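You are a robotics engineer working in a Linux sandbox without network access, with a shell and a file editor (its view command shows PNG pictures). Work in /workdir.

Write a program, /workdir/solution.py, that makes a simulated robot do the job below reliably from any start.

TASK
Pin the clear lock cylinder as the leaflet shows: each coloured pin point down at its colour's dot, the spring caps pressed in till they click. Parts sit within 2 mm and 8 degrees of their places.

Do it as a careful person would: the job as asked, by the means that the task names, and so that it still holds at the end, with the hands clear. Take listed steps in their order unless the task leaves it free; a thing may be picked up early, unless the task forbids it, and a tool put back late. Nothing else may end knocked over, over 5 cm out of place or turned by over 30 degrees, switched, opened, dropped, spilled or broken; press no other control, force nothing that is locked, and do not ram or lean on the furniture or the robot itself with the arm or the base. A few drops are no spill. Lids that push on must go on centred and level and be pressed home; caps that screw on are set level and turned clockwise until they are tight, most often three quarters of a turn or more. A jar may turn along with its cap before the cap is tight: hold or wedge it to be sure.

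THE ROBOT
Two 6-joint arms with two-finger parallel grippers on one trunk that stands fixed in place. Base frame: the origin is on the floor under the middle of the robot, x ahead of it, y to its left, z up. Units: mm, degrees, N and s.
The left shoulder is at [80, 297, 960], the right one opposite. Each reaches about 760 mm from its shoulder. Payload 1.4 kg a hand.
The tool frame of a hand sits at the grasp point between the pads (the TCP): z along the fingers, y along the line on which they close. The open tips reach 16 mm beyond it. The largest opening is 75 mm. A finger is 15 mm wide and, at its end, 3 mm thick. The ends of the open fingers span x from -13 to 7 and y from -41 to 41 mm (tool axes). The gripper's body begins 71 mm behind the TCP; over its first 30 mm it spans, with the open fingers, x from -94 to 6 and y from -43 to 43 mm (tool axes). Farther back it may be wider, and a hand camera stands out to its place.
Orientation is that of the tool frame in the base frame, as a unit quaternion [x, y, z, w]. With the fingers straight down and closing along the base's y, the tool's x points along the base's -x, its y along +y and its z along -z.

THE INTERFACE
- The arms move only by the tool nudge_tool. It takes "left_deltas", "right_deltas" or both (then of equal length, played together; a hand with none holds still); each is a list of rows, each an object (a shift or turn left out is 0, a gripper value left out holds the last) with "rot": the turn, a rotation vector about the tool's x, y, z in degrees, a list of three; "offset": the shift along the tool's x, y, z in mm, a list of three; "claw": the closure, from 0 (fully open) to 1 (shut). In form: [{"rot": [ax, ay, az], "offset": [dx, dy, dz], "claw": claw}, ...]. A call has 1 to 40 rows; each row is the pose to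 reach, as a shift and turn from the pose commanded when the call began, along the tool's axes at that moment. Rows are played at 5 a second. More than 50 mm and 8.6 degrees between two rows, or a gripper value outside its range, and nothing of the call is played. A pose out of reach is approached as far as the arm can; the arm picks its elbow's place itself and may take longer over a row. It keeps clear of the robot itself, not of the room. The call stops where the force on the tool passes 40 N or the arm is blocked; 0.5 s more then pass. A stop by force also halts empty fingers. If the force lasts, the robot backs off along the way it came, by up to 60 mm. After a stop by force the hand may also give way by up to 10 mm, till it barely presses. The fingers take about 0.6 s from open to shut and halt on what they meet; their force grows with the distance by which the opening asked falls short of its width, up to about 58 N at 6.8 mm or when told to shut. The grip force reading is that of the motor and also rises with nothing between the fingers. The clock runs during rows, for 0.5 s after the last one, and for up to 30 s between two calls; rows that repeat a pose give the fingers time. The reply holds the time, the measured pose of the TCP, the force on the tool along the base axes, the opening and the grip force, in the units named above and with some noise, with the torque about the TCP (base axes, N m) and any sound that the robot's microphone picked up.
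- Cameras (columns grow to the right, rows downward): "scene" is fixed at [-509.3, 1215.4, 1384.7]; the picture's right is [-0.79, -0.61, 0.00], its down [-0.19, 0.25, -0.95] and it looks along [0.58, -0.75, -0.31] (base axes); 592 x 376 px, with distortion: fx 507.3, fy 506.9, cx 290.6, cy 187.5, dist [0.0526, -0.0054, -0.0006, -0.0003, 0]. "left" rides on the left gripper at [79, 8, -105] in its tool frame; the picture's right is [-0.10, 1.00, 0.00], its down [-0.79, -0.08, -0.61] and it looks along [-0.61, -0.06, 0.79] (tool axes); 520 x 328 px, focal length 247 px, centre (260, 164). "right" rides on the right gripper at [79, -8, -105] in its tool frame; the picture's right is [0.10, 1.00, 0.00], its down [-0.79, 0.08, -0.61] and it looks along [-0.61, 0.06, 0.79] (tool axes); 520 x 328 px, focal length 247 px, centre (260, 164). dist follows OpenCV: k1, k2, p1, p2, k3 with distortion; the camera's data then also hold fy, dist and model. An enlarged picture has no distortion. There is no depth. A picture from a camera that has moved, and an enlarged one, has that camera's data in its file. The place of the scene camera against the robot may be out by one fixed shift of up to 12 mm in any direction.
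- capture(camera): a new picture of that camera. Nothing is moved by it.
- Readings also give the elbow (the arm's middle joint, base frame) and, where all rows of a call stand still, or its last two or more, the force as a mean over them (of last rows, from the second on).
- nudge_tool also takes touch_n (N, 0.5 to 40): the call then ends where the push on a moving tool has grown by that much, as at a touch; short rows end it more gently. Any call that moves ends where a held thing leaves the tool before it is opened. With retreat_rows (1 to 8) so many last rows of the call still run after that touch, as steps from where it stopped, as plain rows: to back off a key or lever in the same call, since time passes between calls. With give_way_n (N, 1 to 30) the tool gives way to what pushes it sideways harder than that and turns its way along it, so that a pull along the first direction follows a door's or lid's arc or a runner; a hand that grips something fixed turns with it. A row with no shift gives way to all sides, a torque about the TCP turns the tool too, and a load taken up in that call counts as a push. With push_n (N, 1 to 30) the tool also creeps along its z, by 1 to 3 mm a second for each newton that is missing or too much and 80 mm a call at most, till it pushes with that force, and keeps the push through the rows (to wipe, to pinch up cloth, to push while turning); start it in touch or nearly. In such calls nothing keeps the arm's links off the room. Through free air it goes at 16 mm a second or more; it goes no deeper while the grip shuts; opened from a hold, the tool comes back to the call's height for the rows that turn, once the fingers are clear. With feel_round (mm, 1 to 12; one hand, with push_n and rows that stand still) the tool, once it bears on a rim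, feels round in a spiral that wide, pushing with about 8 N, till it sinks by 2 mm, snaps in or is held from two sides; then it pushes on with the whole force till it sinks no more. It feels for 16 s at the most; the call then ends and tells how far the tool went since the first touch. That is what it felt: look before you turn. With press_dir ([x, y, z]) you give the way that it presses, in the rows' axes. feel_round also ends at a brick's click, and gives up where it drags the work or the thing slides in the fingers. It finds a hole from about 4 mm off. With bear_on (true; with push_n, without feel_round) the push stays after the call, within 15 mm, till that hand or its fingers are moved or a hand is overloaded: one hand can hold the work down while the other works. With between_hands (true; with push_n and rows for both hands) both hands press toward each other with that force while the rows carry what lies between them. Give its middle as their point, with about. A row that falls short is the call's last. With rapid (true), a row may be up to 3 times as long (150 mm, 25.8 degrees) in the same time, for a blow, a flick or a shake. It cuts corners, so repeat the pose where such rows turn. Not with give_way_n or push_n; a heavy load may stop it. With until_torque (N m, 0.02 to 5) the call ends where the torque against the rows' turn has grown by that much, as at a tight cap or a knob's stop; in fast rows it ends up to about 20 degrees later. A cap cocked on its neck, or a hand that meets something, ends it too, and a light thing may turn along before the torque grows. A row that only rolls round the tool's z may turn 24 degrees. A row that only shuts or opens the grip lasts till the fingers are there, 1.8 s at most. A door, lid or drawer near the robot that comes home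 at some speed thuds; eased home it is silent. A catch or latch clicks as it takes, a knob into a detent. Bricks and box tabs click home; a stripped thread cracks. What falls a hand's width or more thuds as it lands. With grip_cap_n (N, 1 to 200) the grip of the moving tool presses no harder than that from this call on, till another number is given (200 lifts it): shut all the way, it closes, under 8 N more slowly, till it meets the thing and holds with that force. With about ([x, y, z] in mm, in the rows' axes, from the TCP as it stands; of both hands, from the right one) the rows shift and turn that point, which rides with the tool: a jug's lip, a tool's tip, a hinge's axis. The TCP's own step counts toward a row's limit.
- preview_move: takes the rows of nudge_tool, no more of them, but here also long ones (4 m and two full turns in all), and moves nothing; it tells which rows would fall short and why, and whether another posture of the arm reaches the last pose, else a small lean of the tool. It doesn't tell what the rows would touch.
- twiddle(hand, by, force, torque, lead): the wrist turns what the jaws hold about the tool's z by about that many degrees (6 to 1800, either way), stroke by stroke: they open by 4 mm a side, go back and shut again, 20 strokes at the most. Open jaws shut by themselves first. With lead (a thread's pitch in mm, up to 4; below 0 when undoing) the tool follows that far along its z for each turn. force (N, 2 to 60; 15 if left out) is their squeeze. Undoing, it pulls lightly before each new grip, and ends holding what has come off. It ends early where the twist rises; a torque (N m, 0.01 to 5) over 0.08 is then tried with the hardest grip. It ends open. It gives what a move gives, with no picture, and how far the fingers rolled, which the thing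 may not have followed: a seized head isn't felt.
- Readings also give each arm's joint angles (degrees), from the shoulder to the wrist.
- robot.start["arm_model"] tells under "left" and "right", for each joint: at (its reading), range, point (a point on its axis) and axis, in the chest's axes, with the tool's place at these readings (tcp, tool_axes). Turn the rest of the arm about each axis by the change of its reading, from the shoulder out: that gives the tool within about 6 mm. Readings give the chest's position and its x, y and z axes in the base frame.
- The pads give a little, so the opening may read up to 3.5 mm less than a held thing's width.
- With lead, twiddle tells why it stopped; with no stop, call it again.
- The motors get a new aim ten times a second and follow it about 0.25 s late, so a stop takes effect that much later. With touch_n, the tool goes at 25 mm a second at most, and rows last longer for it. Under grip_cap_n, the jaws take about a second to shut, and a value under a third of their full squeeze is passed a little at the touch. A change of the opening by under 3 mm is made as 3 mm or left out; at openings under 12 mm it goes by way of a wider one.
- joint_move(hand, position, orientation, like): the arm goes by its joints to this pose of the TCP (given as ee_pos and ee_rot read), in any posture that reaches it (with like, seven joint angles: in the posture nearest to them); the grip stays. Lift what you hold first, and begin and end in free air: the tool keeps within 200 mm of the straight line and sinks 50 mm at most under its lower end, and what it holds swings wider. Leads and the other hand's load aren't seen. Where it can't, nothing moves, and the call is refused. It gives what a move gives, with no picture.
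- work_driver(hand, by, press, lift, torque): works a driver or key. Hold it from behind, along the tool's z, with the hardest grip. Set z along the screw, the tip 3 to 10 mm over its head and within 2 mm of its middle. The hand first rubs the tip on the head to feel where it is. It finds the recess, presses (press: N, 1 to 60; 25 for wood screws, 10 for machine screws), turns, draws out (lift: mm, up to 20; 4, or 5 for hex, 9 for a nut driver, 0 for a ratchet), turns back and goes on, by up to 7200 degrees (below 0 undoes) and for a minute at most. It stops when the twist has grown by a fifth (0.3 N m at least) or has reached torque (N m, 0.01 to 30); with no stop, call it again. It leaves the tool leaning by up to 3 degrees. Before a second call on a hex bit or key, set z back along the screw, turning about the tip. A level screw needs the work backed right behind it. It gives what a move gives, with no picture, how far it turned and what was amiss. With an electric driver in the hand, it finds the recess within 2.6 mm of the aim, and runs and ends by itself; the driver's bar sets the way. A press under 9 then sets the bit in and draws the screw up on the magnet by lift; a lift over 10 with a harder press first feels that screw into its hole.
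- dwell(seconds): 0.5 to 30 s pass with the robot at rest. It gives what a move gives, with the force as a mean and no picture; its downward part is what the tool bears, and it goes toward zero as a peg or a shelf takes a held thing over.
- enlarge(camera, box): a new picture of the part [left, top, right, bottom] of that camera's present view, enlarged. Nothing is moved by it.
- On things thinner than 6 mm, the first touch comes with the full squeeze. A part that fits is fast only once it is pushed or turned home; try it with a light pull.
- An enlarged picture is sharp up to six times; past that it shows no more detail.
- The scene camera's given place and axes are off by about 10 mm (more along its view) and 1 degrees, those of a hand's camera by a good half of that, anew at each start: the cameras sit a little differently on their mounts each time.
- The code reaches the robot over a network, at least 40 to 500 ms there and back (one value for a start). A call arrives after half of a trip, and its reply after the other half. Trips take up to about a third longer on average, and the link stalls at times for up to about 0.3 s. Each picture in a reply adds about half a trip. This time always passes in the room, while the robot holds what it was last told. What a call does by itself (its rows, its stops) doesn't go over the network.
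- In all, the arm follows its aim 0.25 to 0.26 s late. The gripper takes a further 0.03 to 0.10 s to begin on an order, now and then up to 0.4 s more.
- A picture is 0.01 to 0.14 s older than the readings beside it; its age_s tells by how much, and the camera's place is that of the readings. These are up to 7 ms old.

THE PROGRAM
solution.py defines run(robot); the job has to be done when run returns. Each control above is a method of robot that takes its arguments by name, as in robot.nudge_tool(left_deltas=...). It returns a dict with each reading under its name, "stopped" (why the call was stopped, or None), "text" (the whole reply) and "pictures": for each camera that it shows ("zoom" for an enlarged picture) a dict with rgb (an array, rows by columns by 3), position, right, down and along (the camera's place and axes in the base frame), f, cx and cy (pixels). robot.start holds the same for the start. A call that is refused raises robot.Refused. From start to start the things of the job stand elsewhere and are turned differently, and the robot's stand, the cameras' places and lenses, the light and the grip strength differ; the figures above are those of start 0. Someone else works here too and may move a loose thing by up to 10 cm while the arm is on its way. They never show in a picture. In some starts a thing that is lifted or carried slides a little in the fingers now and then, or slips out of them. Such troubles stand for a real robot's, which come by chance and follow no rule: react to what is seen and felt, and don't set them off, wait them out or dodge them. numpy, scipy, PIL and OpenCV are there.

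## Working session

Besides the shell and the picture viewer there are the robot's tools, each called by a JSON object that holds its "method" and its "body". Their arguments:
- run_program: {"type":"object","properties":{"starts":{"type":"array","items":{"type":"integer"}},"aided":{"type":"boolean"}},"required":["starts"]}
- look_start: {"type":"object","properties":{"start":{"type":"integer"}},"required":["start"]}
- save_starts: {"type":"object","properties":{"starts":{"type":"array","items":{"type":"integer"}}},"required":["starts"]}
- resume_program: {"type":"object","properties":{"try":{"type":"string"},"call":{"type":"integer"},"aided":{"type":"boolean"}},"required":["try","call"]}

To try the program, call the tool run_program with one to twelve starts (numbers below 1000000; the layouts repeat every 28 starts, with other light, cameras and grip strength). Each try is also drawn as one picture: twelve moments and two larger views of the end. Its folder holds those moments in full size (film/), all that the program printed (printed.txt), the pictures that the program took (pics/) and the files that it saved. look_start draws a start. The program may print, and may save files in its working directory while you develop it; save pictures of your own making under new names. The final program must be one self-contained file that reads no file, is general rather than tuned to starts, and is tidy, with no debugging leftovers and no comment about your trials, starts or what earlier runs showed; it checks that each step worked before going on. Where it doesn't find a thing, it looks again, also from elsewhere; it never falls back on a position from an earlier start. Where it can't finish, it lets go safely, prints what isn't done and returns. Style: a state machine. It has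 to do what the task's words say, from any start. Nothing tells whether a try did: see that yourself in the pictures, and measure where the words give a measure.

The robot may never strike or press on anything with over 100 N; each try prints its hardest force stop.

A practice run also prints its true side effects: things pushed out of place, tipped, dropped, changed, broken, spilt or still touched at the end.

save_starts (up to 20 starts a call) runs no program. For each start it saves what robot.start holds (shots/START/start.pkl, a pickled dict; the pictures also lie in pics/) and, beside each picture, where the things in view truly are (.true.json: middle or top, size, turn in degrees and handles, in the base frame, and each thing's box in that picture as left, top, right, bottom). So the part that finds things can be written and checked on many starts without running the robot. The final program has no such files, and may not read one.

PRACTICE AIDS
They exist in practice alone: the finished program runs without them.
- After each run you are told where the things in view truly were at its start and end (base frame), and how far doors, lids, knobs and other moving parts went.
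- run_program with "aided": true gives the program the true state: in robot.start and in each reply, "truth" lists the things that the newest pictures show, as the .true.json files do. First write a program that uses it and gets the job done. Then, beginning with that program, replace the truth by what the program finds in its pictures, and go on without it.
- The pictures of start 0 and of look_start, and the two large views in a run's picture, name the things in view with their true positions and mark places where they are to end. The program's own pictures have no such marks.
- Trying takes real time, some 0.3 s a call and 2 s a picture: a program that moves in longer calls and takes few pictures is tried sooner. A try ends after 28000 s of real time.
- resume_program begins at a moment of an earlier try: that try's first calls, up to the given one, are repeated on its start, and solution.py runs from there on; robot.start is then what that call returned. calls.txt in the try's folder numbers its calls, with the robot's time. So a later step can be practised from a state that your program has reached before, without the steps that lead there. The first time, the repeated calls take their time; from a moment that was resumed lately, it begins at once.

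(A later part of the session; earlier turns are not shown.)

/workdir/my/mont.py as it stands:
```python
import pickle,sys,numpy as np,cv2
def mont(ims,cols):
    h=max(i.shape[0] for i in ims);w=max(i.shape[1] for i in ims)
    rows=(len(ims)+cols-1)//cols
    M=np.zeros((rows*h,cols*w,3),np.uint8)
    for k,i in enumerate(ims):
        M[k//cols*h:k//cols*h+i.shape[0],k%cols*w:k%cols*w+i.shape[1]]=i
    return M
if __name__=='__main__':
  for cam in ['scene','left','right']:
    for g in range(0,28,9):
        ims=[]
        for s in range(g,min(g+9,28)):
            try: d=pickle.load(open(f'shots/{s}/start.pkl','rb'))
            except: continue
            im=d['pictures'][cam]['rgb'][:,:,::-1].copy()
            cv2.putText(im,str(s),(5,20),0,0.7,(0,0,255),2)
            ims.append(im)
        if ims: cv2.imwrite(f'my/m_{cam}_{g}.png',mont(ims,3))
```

```bash
cd /workdir && cat src/e_parts.py src/g_plan.py src/h_job.py
```

```text
# ---------------------------------------------------------------- the loose parts
# A part's frame lies at the end that goes in first; z runs to its other end. For core and key,
# y is the side that must be up.

PROFILES = {colour: [(0, 2.5), (4, 6), (length - .8, 6), (length, 5.2)]
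            for colour, length in PIN_LENGTH.items()}
PROFILES.update(driver=[(0, 4.5), (1.5, 6), (18.5, 6), (20, 4.5)],
                cap=[(0, 5.1), (20, 5.1), (21, 6), (26.3, 6), (26.3, 8), (35.7, 8), (36.7, 7)],
                core=[(0, 22), (2.5, 24.7), (128, 24.7), (128, 28), (146, 28)])
KEYWAY = (3.6, -18.3, 8.3)                  # half width, floor and roof
KEY_HALF, KEY_SHOULDER, KEY_LENGTH = 3, 140, 199.5
BOW, BOW_R = np.array([0, -4.7, 172.5]), 27
KEY_LINES = [((-17.4, 6), (-17.4, 140)), ((6.8, 122), (6.8, 140)), ((12.3, 140), (12.3, 151)),
             ((-21.7, 140), (12.3, 140)), ((-17.4, 6), (-13, 0)), ((-13, 0), (-7.4, 0)),
             ((-7.4, 0), (-1.4, 6))]
ALONG_BORE = turn([90, 0, 0])


def round_edges(profile, eye):
    """The rims and flanks of a turned part that an eye sees."""
    edges = Edges()
    corners = np.array([(profile[0][0], 0), *profile, (profile[-1][0], 0)], float)
    normals = unit(np.diff(corners, axis=0))[:, ::-1] * (-1, 1)
    facing = np.arctan2(eye[1], eye[0])

    def outward(a):
        return np.stack([np.cos(facing + a), np.sin(facing + a), 0 * a], -1)

    for k, (z, radius) in enumerate(corners[1:-1]):
        out = outward(np.linspace(0, 2 * np.pi, int(14 + 1.5 * radius), endpoint=False))
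        edges.add(z * EZ + radius * out, np.cross(EZ, out),
                  [up * EZ + side * out for up, side in normals[k:k + 2]])
    for (z, radius), (end, next_radius) in zip(profile, profile[1:]):
        if radius == next_radius and norm(eye[:2]) > radius:
            for out in outward(np.arccos(radius / norm(eye[:2])) * np.array([-1, 1])):
                edges.line(z * EZ + radius * out, end * EZ + radius * out,
                           int(min(end - z, 20 + (end - z) / 2) / 1.5), [eye])
    rows = edges.facing(eye)
    steps = corners[:, 1].max() * np.linspace(.1, 5, 30)
    ahead = rows[:, :1] + unit(eye - rows[:, :1]) * steps[:, None]
    inside = norm(ahead[..., :2]) < np.interp(ahead[..., 2], *corners.T) - .15
    return rows[~inside.any(1)]


def core_edges(eye):
    edges, (half, floor, roof) = Edges(), KEYWAY
    slot = [(-half, floor, 146), (half, floor, 146), (half, roof, 146), (-half, roof, 146)]
    for a, b, count in zip(slot, slot[1:] + slot, (5, 20, 5, 20)):
        edges.line(a, b, count, [EZ])
    for side in (-1, 1):
        edges.line((1.5 * side, 28, 132), (1.5 * side, 28, 144), 12, [EY])
    return np.vstack([round_edges(PROFILES['core'], eye), edges.facing(eye)])


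def key_edges(eye):
    """The key's outline, but for its cuts, which differ from lock to lock."""
    edges, side = Edges(), np.sign(eye[0]) * EX
    for a, b in KEY_LINES:
        count = 4 + int(norm(np.subtract(a, b)) / 4)
        edges.line(KEY_HALF * side + (0, *a), KEY_HALF * side + (0, *b), count, [side])
    edges.circle(KEY_HALF * side + BOW + 13 * EZ, 7, side, 20)
    a = np.radians(np.arange(-135, 136, 6))[:, None]
    out = np.cos(a) * EZ + np.sin(a) * EY
    for face in (side, -side):
        edges.add(KEY_HALF * face + BOW + BOW_R * out, np.cross(EX, out), [face, out])
    for (a, b), out in zip(KEY_LINES[1:3] + KEY_LINES[5:], (EY, EY, -EZ, EY - EZ)):
        edges.line((0, *a) - KEY_HALF * side, (0, *b) - KEY_HALF * side, 6, [out])
    return edges.facing(eye)


class Part:
    """A loose part and its pose in the kit's frame."""

    def __init__(self, kind, frame):
        self.kind, self.frame = kind, frame
        self.small = kind not in ('core', 'key')
        self.length = KEY_LENGTH if kind == 'key' else PROFILES[kind][-1][0]

    @classmethod
    def at(cls, kind, middle, axis):
        part = cls(kind, pose(turn([0, 0, heading(axis) + 90]) @ turn([angle(axis, EZ), 0, 0]), middle))
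        part.frame = shifted(part.frame, -part.length / 2 * part.axis)
        return part

    @property
    def axis(self):
        return self.frame[:3, 2]

    @property
    def tip(self):
        return self.frame[:3, 3]

    @property
    def middle(self):
        return self.tip + self.length / 2 * self.axis

    def edges(self, eye):
        if self.small:
            return round_edges(PROFILES[self.kind], eye)
        return core_edges(eye) if self.kind == 'core' else key_edges(eye)

    def rods(self):
        if self.kind == 'key':
            return ([(apply(self.frame, BOW), self.frame[:3, 0], KEY_HALF, BOW_R)]
                    + [(apply(self.frame, (0, y, 75)), self.axis, 75, 4) for y in (-13, -5, 3)])
        profile = PROFILES[self.kind]
        return [(self.tip + (z + end) / 2 * self.axis, self.axis, (end - z) / 2, max(radius, other))
                for (z, radius), (end, other) in zip(profile, profile[1:]) if end > z]

    def balls(self):
        """Balls that roughly fill the part, in its own frame."""
        if self.kind == 'key':
            return np.array([(0, y, z, 4) for y in (-13, 3) for z in range(4, 200, 12)]
                            + [(0, -28, BOW[2], 4)])
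        radius = PROFILES[self.kind][-2][1]
        return np.array([(0, 0, z, radius) for z in np.linspace(radius, self.length - radius, 6)])

    def fit(self, views, spread, about=None, hidden=None):
        """The part moved to match the views, and the share of its edges that were found.

        spread is the covariance of its shift and turn in its own axes, about a point of it.
        """
        pivot = pose(at=self.length / 2 * EZ if about is None else about)

        def moved(x):
            return self.frame @ pivot @ twist(x) @ inv(pivot)

        def outline(eye, x, view):
            rows = self.edges(eye)
            points = apply(moved(x), rows[:, 0])
            seen = ~behind(points, view.eye, SCREENS)
            return rows[seen if hidden is None else seen & ~hidden(points, view.eye)]

        x, _, share = fit_edges(views, outline, lambda x, view: inv(view.camera) @ moved(x), spread,
                                slack=.9)
        return Part(self.kind, moved(x)), share
# ---------------------------------------------------------------- choosing grips and viewpoints

Grip = collections.namedtuple('Grip', 'frame width cost')
Plan = collections.namedtuple('Plan', 'cost arm part grip pick site put')


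def pinch(axes, on_part, on_pads):
    """The tool's pose that brings a point between the pads to a point of the part."""
    return pose(axes, np.subtract(on_part, axes @ on_pads))


@functools.cache
def grips(kind):
    """The ways to hold a part, as tool poses in its frame."""
    found, level = [], ALONG_BORE.T
    if kind == 'core':
        for tilt, lean in itertools.product(range(0, 60, 10), range(-40, 41, 8)):
            cost = abs(tilt - 35) / 20 + abs(lean) / 20
            found += [Grip(pinch(level @ attitude(way, tilt, lean), z * EZ, (-3, 0, 2)), width, cost + extra)
                      for way, z, width, extra in ((90, 140, 56, 1), (90, 144, 56, 3),
                                                   (90, 85, 49.4, 0), (-90, 75, 49.4, 0))]
    elif kind == 'key':
        found += [Grip(pinch(level @ attitude(90, tilt), BOW - 4 * EZ, (-3, 0, 2)), 2 * KEY_HALF,
                       abs(tilt - 35) / 20) for tilt in range(20, 61, 5)]
        for slant, tilt, deep in itertools.product((30, 35, 40), range(15, 55, 5), (8, 10)):
            axes = level @ attitude(0, tilt, slant)
            shoulder = ((0, 12.3, KEY_SHOULDER) - BOW) @ axes[:, 1]
            found.append(Grip(pinch(axes, BOW + (shoulder - BOW_R) / 2 * axes[:, 1], (0, 0, deep)),
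                              shoulder + BOW_R, deep / 2 + abs(tilt - 25) / 20))
    else:
        top, width = PROFILES[kind][-1][0], 2 * PROFILES[kind][-2][1]
        for tilt, down, shallow in itertools.product(range(-110, 151, 5), (1, 3, 5, 8), (0, 2, 4)):
            if down < 8 or kind != 'cap':
                cost = shallow + (5 - min(down, 5))**2 / 5 + abs(tilt - 25) / 25
                found.append(Grip(pinch(attitude(0, tilt), (top - down) * EZ, (1, 0, 9 + shallow)),
                                  width, cost))
    return found


class Site:
    """Where a part is to be let go: its poses there (one will do), and the way it comes in."""

    def __init__(self, frames, approach, mouth=None, costs=0):
        self.frames, self.approach = np.array(frames), np.array(approach)
        self.mouth, self.costs = mouth, np.array(costs)


SPINS = np.array([pose(turn([0, 0, a])) for a in range(0, 360, 10)])


def hole(x, y, z):
    return Site(shifted(SPINS, (x, y, z)), 14 * EZ, np.array([x, y, z], float))


def reach_of(grip):
    """How far a small part that stands upright reaches below the fingers."""
    balls = carried(grip, hand_balls(0)[:16])
    return (balls[..., 2] - balls[..., 3]).min(-1)


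def sink_of(grip):
    """How deep into a hole the part is taken before it is let go."""
    return np.minimum(reach_of(grip) - 1.5, 14)


def posture_cost(arm, tools, approach):
    """For a stack of poses, each reached by a straight approach: infinite where out of reach."""
    cost = 0
    for share in (0, 1):
        q = arm.solve(shifted(tools, share * approach))
        room = np.minimum(joint_room(q), np.nan_to_num(q[..., 2] - 22) / 2)
        cost = cost + np.where(room > 3, np.maximum(14 - room, 0)**2 / 30
                               + (q[..., 4] / 40)**2 + (q[..., 5] / 90)**2, np.inf)
    return cost


def crowding_cost(tools, approach, gap, rods):
    sweep = np.array([shifted(tools, share * approach) for share in (0, .3, 1)])
    room = clearance(carried(sweep, hand_balls(gap)), rods, far=6).min(0)
    return np.where(room > .4, np.maximum(5 - room, 0)**2 / 2, np.inf)


def opening(grip):
    return min(grip.width + 10, FULL_GAP)


def lift_of(part):
    return (28 if part.small else 45) * EZ


def best_plan(arm, part, site, rods, limit=np.inf):
    """The cheapest way for an arm to take a part to a site, if there is one under the limit."""
    options, best = grips(part.kind), None
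    frames = np.array([grip.frame for grip in options])
    picks = (part.frame @ SPINS if part.small else part.frame[None]) @ frames[:, None]
    puts = site.frames @ frames[:, None]
    own = np.array([grip.cost for grip in options])
    if part.small and site.mouth is not None:
        sink = sink_of(frames)
        puts[..., 2, 3] -= sink[:, None]
        own = own + np.where(sink > 5, np.maximum(10 - sink, 0)**2 / 3, np.inf)
    pick_cost = posture_cost(arm, picks, lift_of(part))
    put_cost = posture_cost(arm, puts, site.approach) + site.costs
    least = own + pick_cost.min(1) + put_cost.min(1)
    for k in np.argsort(least):
        if least[k] >= limit:
            break
        cost, chosen = own[k], []
        for tools, costs, approach in ((picks[k], pick_cost[k], lift_of(part)),
                                       (puts[k], put_cost[k], site.approach)):
            hopeful = cost + costs < limit
            if not hopeful.any():
                break
            costs = costs[hopeful] + crowding_cost(tools[hopeful], approach, opening(options[k]), rods)
            cost += costs.min()
            chosen.append(tools[hopeful][costs.argmin()])
        if len(chosen) == 2 and cost < limit:
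            best, limit = Plan(cost, arm, part, options[k], chosen[0], site, chosen[1]), cost
    return best


@functools.cache
def glances():
    """Tool axes, each with a direction in the picture's free half and a share of the distance."""
    draws = np.random.default_rng(0).uniform((-170, -30, -45, -.6, -.42, .9),
                                             (170, 80, 45, .6, -.2, 1.5), (5000, 6))
    return (np.array([attitude(*draw[:3]) for draw in draws]),
            unit(np.c_[draws[:, 3:5], np.ones(len(draws))]), draws[:, 5])


def viewpoint(arm, point, distance, fault, rods, room=18):
    """Joint readings from which the camera sees a point; fault(eyes) rates the camera's places."""
    axes, sights, shares = glances()
    eyes = point - np.einsum('nij,nj->ni', axes @ arm.lens[:3, :3], sights) * shares[:, None] * distance
    tools = np.tile(np.eye(4), (len(axes), 1, 1))
    tools[:, :3, :3], tools[:, :3, 3] = axes, eyes - axes @ arm.lens[:3, 3]
    q = arm.solve(tools)
    cost = fault(eyes) + 20 * shares + np.abs(q - arm.q).max(1) / 12 + (q[:, 4] / 25)**2
    fit = (joint_room(q) > 5) & (q[:, 2] > 35) & (q[:, 2] < 150) & (tools[:, 2, 3] > 70)
    order = np.nonzero(fit)[0][np.argsort(cost[fit])]
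    for some in np.array_split(order, 1 + len(order) // 40) if len(order) else []:
        free = clearance(carried(tools[some], hand_balls(arm.gap)), rods, far=room + 1) > room
        if free.any():
            return q[some[free.argmax()]]
    raise Trouble(f'the {arm.name} camera finds no place to look from')


def vantages(arms, spots, weights, count, rng):
    """Arms and joint readings from which, taken together, the spots are seen best from above."""
    options = []
    for arm in arms:
        draws = rng.uniform((-140, -30, -20, -230, -480), (140, 15, 20, 50, 480), (2500, 5))
        tools = np.array([pose(attitude(*draw[:3]), (*draw[3:], 180)) for draw in draws])
        q = arm.solve(tools)
        view = copy.deepcopy(arm.wide)
        view.hide([apply(inv(arm.lens), hull) for hull in hand_hulls(0, 4)])
        for k in np.nonzero((joint_room(q) > 5) & (q[:, 2] > 40) & (q[:, 2] < 140))[0]:
            view.camera = tools[k] @ arm.lens
            seen = view.shows(view.project(spots), 15) & ~behind(spots, view.eye, SCREENS[-2:])
            options.append((arm, q[k], view.eye, seen * unit(view.eye - spots)[:, 2]**4))
    chosen = []
    for _ in range(count):
        best = max(options, key=lambda option: weights @ option[3])
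        weights = weights * (1 - .6 * best[3])
        options = [option for option in options if norm(option[2] - best[2]) > 90]
        chosen.append(best)
    return [option[:2] for option in sorted(chosen, key=lambda o: (o[0].name, o[1][5] > 0, o[2][1]))]
# ---------------------------------------------------------------- the job


class Job:
    """The state machine. Each state is a method that returns the next one."""

    def __init__(self, robot):
        self.robot = robot
        self.arms = [Arm(robot, 'left'), Arm(robot, 'right')]
        self.arms[0].other, self.arms[1].other = self.arms[::-1]
        self.loose, self.fitted = [], []
        self.rng = np.random.default_rng(1)

    # ---- getting about

    def rods(self, but=None):
        return [rod for part in self.loose + self.fitted if part is not but for rod in part.rods()]

    def go(self, arm, q, gap=None):
        """Takes an arm to other joint readings by a free way, the other arm resting at home."""
        if q is not arm.home:
            self.park(arm.other)
        rods = self.rods() + [(ball[:3], EZ, ball[3], ball[3] + 10) for ball in arm.other.balls()]
        balls = np.vstack([hand_balls(width) for width in {arm.gap, arm.gap if gap is None else gap}])
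        if arm.held:
            balls = np.vstack([balls, carried(arm.held.frame, arm.held.balls())])

        def room(path):
            return clearance(np.array([np.vstack([carried(arm.tool(at), balls), link_balls(arm.root, at)])
                                       for at in path]), rods)

        if not arm.travel(*arm.route(q, room), gap=gap):
            raise Trouble(f'the {arm.name} arm was stopped on its way')

    def park(self, arm):
        if np.abs(arm.q - arm.home).max() > 5:
            self.go(arm, arm.home)

    # ---- finding the kit and the hands' true places

    def find_kit(self, arm):
        ahead = -25 * arm.side
        if arm.other.in_kit is not None:
            ahead = heading(apply(arm.other.shoulder @ inv(arm.other.root), (-90, 40, 0)) - arm.shoulder[:3, 3])
        for posture, sweep in itertools.product(((22, 88, 76), (5, 100, 72), (30, 70, 70)), (0, -15, 15)):
            arm.travel(np.array([ahead + sweep * arm.side, *posture, 0, 0]))
            view = arm.snap()
            view.camera = shifted(arm.shoulder @ forward(arm.q) @ arm.mount, -BENCH_HEIGHT * EZ)
            camera = find_kit(view)
            if camera is not None:
                arm.in_kit = shifted(arm.shoulder, camera[:3, 3] - view.eye - BENCH_HEIGHT * EZ)
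                x, information, _ = fit_camera([view], camera, np.diag([1, 1, 1, .2, .2, .2])**2)
                arm.learn(camera @ twist(x), information)
                return
        raise Trouble(f'the {arm.name} camera does not find the kit')

    def calibrate(self, arm):
        """Looks at the kit from ever more different postures, then at the fingers."""
        rng, matched = np.random.default_rng(0), 0
        for _ in range(20000):
            target = rng.uniform((-120, 100 * arm.side, MAT_Z), (0, 160 + 100 * arm.side, MAT_Z))
            axes = attitude(rng.uniform(-100, 100), rng.uniform(-25, 25), rng.normal() * 12)
            sight, lens = axes @ (-.45, 0, .89), axes @ arm.mount[:3, 3]
            distance = (rng.uniform(180, 215) + lens[2] - MAT_Z) / sight[2]
            q = arm.solve(pose(axes, target + sight * distance - lens))
            if joint_room(q) > 2 and q[2] < 135 and abs(q[4]) < 40 and np.abs(q - arm.q).max() < 25 + 20 * matched:
                arm.travel(q)
                matched += arm.locate([arm.snap()])
                if matched >= 7:
                    arm.learn_fingers()
                    if arm.knows_fingers:
                        return
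        raise Trouble(f'the {arm.name} hand cannot be calibrated')

    def wake(self):
        for arm in self.arms:
            arm.anchor()
            arm.travel(arm.home, gap=0)
        for arm in self.arms:
            self.find_kit(arm)
            self.calibrate(arm)
            arm.travel(arm.home, gap=0)

    # ---- finding the parts

    def overlook(self, count, middle, spread):
        """Views down on the bench, most of them round a place."""
        spots = np.mgrid[-240:150:30, -510:480:30, 15:16].reshape(3, -1).T.astype(float)
        weights = 1 / (1 + (norm(spots[:, :2] - middle[:2]) / spread)**4)
        views = []
        for arm, q in vantages(self.arms, spots, weights, count, self.rng):
            self.go(arm, q, gap=0)
            views.append(arm.panorama())
            arm.locate(views[-1:], self.rods())
        return views
```

```bash
cd /workdir && cat src/dev.py ex/s1.py my/lib.py my/b.sh ex/cal.py
```

```text
# ---- development harness (not part of the final program)
import sys as _sys, pickle as _pk, time as _tm, os as _os, traceback as _tb
np.set_printoptions(precision=2,suppress=True,linewidth=220)
cv2.setNumThreads(1)
class Rec:
    def __init__(s,robot):
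        s._r=robot;s.start=robot.start;s.Refused=robot.Refused;s.n=0;s.truth=robot.start.get('truth');s._f=open('log.pk','wb');s.t=0;s.views=[];s.TR={};s._v=open('views.pk','wb')
        _pk.dump(('start',{},robot.start),s._f)
    def __getattr__(s,name):
        if name.startswith('_'): raise AttributeError(name)
        def f(**k):
            s.n+=1
            try: r=getattr(s._r,name)(**k)
            except s.Refused as e: print('#%d REFUSED'%s.n,name,e);raise
            s.truth=r.get('truth',s.truth);s.t=r.get('time',s.t)
            for t in r.get('truth') or []: s.TR[t['name'],tuple(t['centre'])]=dict(t,n=s.n)
            _pk.dump((name,k,{**r,'pictures':{}}),s._f)
            if r['stopped'] or 'short by' in r['text']: print('#%d STOP'%s.n,r['stopped'],[l for l in r['text'].split('\n') if 'short' in l])
            for l in r['text'].split('\n'):
                if 'sound' in l or 'heard' in l: print('#%d'%s.n,l)
            return r
        return f
def dev(main):
    def run(robot):
        out=_sys.stdout;_sys.stdout=open('out.txt','w',buffering=1);t=_tm.time();global R;R=Rec(robot)
        try: main(R)
        except Exception: _tb.print_exc(file=_sys.stdout);print('CRASH',_tb.format_exc()[-80:],file=out)
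        while R.views: _flush()
        print('calls',R.n,'real %.0f cpu %.0f'%(_tm.time()-t,_tm.process_time()));R._f.close();_sys.stdout=out
    return run
def D(*a): print('#%d'%R.n,*[round(float(x),2) if isinstance(x,(float,np.floating)) else x for x in a])
def save(name,obj): _pk.dump(obj,open(name+'.pkl','wb'))
def vd(v): return dict(v.__dict__)
def _st(a): return {k:(vd(v) if k=='wide' else (v.kind,v.frame) if k=='held' and v else v) for k,v in a.__dict__.items() if k not in('robot','other')}
def ckpt(name,arms,extra=None): save('ck_'+name,([_st(a) for a in arms],extra,R.n));D('CKPT',name)
def restore(path):
    st,extra,R.n=_pk.load(open(path,'rb'));arms=[]
    for d in st:
        a=Arm.__new__(Arm);a.__dict__.update(d);a.robot=R;w=View.__new__(View);w.__dict__.update(d['wide']);a.wide=w;a.__dict__.pop('droop',None);a.held=None if d['held'] is None else Part(*d['held']);a.note(a.reply);arms.append(a)
    arms[0].other,arms[1].other=arms[::-1]
    return arms,extra
def draw(name,views,parts):
    ims=[]
    for v in views:
        im=v.rgb[:,:,::-1].copy()
        for p in parts:
            P=apply(p.frame,p.edges(apply(inv(p.frame),v.eye))[:,0]);px=v.project(P)
            for q in px[v.shows(px)]: cv2.circle(im,tuple(np.rint(q*16).astype(int).tolist()),10,(0,255,0),-1,cv2.LINE_AA,4)
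        ims.append(im[::-1,::-1])
    cv2.imwrite('d_%03d_%s.jpg'%(R.n,name),np.hstack(ims))
_vo=Arm.view_of
def _view_of(self,picture):
    v=_vo(self,picture);R.views.append((R.n,self.name,self.gap,v))
    while len(R.views)>8: _flush()
    return v
def _flush():
    n,name,gap,v=R.views.pop(0);d=vd(v);d.update(n=n,arm=name,gap=gap,rgb=cv2.imencode('.png',v.rgb,[cv2.IMWRITE_PNG_COMPRESSION,1])[1],free=cv2.imencode('.png',v.free)[1]);_pk.dump(d,R._v);R._v.flush()
Arm.view_of=_view_of
_loc=Arm.locate
def _locate(self,*a,**k):
    b=self.tool();ok=_loc(self,*a,**k);D('  loc',self.name,'OK' if ok else 'FAIL',self.match,-self.miss(b,(0,0,10))[:3].round(1));return ok
Arm.locate=_locate
@dev
def run(robot):
    j=Job(robot);j.wake();j.overlook(11,np.array([-50,100]),400)
    ckpt('sur',j.arms,list(R.TR.values()))
import sys,os,pickle,glob,json,time
sys.path.insert(0,'/workdir/my')
from mont import mont
for _f in sorted(glob.glob('/workdir/src/[a-h]_*.py')):
    exec(compile(open(_f).read(),_f,'exec'))
np.set_printoptions(precision=2,suppress=True,linewidth=220)
def mkview(d):
    v=View.__new__(View);v.__dict__.update(d);return v
def load(p): return pickle.load(open(p,'rb'))
def canvas(v,s=2): return cv2.resize(v.rgb[:,:,::-1].copy(),None,fx=s,fy=s,interpolation=cv2.INTER_CUBIC)
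def dots(im,px,s=2,col=(0,255,0),r=1):
    for p in px:
        if np.abs(p).max()<1e4: cv2.circle(im,tuple(np.rint(((p+.5)*s-.5)*16).astype(int).tolist()),int(r*16),col,-1,cv2.LINE_AA,4)
def show(ims,cols,name='a'): cv2.imwrite('/workdir/my/%s.png'%name,mont(ims,cols))
def logs(d):
    f=open(d+'/log.pk','rb');o=[]
    while True:
        try:o.append(pickle.load(f))
        except Exception:return o
def ortho(views,o,u,w,ur,wr,s=4,step=10,gam=1):
    U,W=np.meshgrid(np.arange(ur[0],ur[1],1/s),np.arange(wr[1],wr[0],-1/s));P=np.array(o)+U[...,None]*u+W[...,None]*w
    im=np.zeros((*U.shape,3),np.uint8)
    for v in views:
        px=v.project(P);m=v.shows(px,0);im[m]=sample(v.rgb,px)[m][:,::-1]
    im=(255*(im/255.)**gam).astype(np.uint8)
    for a in range(-500,500,step):
        for b in range(-500,500,step):
            if ur[0]<=a<ur[1] and wr[0]<b<=wr[1]: cv2.drawMarker(im,(int((a-ur[0])*s),int((wr[1]-b)*s)),(255,255,0),0,4)
        if ur[0]<=a<ur[1]: cv2.putText(im,str(a),(int((a-ur[0])*s)-8,10),0,.33,(255,100,0))
        if wr[0]<a<=wr[1]: cv2.putText(im,str(a),(0,int((wr[1]-a)*s)+3),0,.33,(255,100,0))
    return im
def overlay(v,parts,s=1,r=.7):
    im=canvas(v,s)
    for p in parts:
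        rows=p.edges(apply(inv(p.frame),v.eye));P=apply(p.frame,rows[:,0]);P=P[~behind(P,v.eye,SCREENS)];dots(im,v.project(P),s,r=r)
    return im
def moves(d):
    Lg=logs(d);rb=type('R',(),dict(start=Lg[0][2]));A={n:Arm(rb,n) for n in('left','right')};out=dict(left=[],right=[])
    for i,(name,k,r) in enumerate(Lg):
        if name=='joint_move': a=A[k['hand']];a.aim=a.q;a.note(r)
        if name=='nudge_tool':
            for h,a in A.items():
                if h+'_deltas' in k:
                    aims=np.array([a.aim]+[inverse(forward(a.aim)@pose(turn(w['rot']),w['offset'])) for w in k[h+'_deltas']]);q0=a.q;a.aim=aims[-1];a.note(r)
                    out[h].append(dict(n=i,aims=aims,q0=q0,q=a.q,r=r))
    return out
def getarms(path):
    st,extra,n=load(path);arms=[]
    for d in st:
        a=Arm.__new__(Arm);a.__dict__.update(d);a.wide=mkview(d['wide']);a.__dict__.pop('droop',None);a.held=None if d['held'] is None else Part(*d['held']);a.note(a.reply);arms.append(a)
    arms[0].other,arms[1].other=arms[::-1]
    for a in arms: a.robot=type('R',(),dict(start=load('/workdir/shots/0/start.pkl')))
    return arms,extra
def views(d,lo=0,hi=1e9):
    f=open(d+'/views.pk','rb');o=[]
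    while True:
        try:x=pickle.load(f)
        except Exception:return o
        if x['n']>hi: return o
        if x['n']>=lo: x['rgb']=cv2.imdecode(x['rgb'],1);x['free']=cv2.imdecode(x['free'],0);o.append(mkview(x))
#!/bin/bash
# b.sh ex/file.py ... : builds a development solution.py
cd /workdir
( for f in src/[a-h]_*.py src/dev.py "$@"; do cat $f; echo; echo; done ) > solution.py && python3 -m py_compile solution.py
def calib(robot,N=7):
    arms=[Arm(robot,'left'),Arm(robot,'right')];arms[0].other,arms[1].other=arms[::-1]
    for a in arms: a.anchor();a.travel(a.home,gap=0)
    V=[];TR={}
    for a in arms:
        for az in ((-25,-40,-10) if a.side>0 else (heading(-arms[0].in_kit[:3,3]+(-90,620,0))-15,35,20)):
            a.travel(np.array([az,22,88,76,0,0.]))
            v=a.snap();v.camera=shifted(a.shoulder@forward(a.q)@a.mount,(0,0,-740))
            c=find_kit(v);D('kit',c is not None)
            if c is not None: break
        a.in_kit=shifted(a.shoulder,c[:3,3]-v.camera[:3,3]-(0,0,740))
        x,I,sh=fit_camera([v],c,np.diag([1,1,1,.2,.2,.2])**2);a.learn(c@twist(x),I);D(sh,a.in_kit[:3,3])
        rng=np.random.default_rng(0);n=0
        while n<N:
            aim=np.array([rng.uniform(-120,0),rng.uniform(100,260) if a.side>0 else rng.uniform(-120,60),11])
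            Rr=attitude(rng.uniform(-100,100),rng.uniform(-25,25),rng.normal()*12);d=Rr@[-0.45,0,0.89];c=Rr@[79,0,-105]
            q=a.solve(pose(Rr,aim+d*(rng.uniform(175,210)+c[2]-11)/d[2]-c))
            if joint_room(q)<2 or q[2]>135 or abs(q[4])>40 or np.abs(q-a.q).max()>25+20*n: continue
            n+=1;a.travel(q);b=a.tool();v=a.look();D(a.name,'match',a.match,'corr',(inv(b)@a.tool())[:3,3]);V.append(vd(v))
            for t in robot.truth or []: TR[t['name'],tuple(t['centre'])]=t
        e=a.errors[6:12];a.learn_fingers();D('fingers',a.match,a.errors[6:12]-e);a.look()
        a.travel(a.home,gap=0)
    return arms,list(TR.values())
def kit_truth(T):
    k=[t for t in T if 'giant' in t['name']][0]
    o=np.array([k['centre'][0]-82,k['centre'][1]+181,740])
    return o,[dict(t,at=np.array(t['centre'])-o) for t in T]
def truth_rods(T):
    rods=[]
    for t in T:
        if 'core' in t['name']: rods.append((t['at'],turn([0,0,t['yaw']])@EX,73,29))
        elif 'giant' in t['name']: rods+=[(t['at'],EY,100,10),(t['at']-73*EY,EX,3,27)]
        elif t['tilt']<10: rods.append((t['at'],EZ,t['size'][2]/2,t['size'][0]/2))
        else: rods.append((t['at'],EZ,9,max(t['size'])/2))
    return rods+[(np.array([x,y,40]),EZ,9,8) for x,y in RACK]
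def roomf(a,other,rods,gap,extra=None):
    rods=rods+[(b[:3],EZ,.8*b[3],b[3]+10) for b in other.balls()]
    hb=hand_balls(gap) if extra is None else np.vstack([hand_balls(gap),extra])
    return lambda path:clearance(np.array([np.vstack([carried(a.tool(q),hb),link_balls(a.root,q)]) for q in path]),rods)
def go(a,other,rods,T,gap=None):
    q=a.solve(T)
    if joint_room(q)<0: raise Trouble('reach %s'%q)
    a.travel(*a.route(q,roomf(a,other,rods,a.gap if gap is None else gap)),gap=gap)
def view_pose(a,rods,P,d,dist,gap=0):
    """tool pose whose camera sees P along about d"""
    rng=np.random.default_rng(0);C=[];d=unit(d)
    for i in range(6000):
        Rr=attitude(rng.uniform(-170,170),rng.uniform(-30,85),rng.normal()*25)
        w=Rr@a.lens[:3,:3]@unit([rng.uniform(-.7,.7),rng.uniform(-.5,-.22),1]);r=dist*rng.uniform(.9,1.5)
        if w@d>.7: C.append((angle(w,d)+r/dist*20,pose(Rr,P-w*r-Rr@a.lens[:3,3])))
    C.sort(key=lambda c:c[0]);T=np.array([c[1] for c in C]);q=a.solve(T);T=T[(joint_room(q)>4)&(np.abs(q[:,4])<65)][:300]
    T=T[clearance(carried(T,hand_balls(gap)),rods)>16]
    return T[0] if len(T) else None
```

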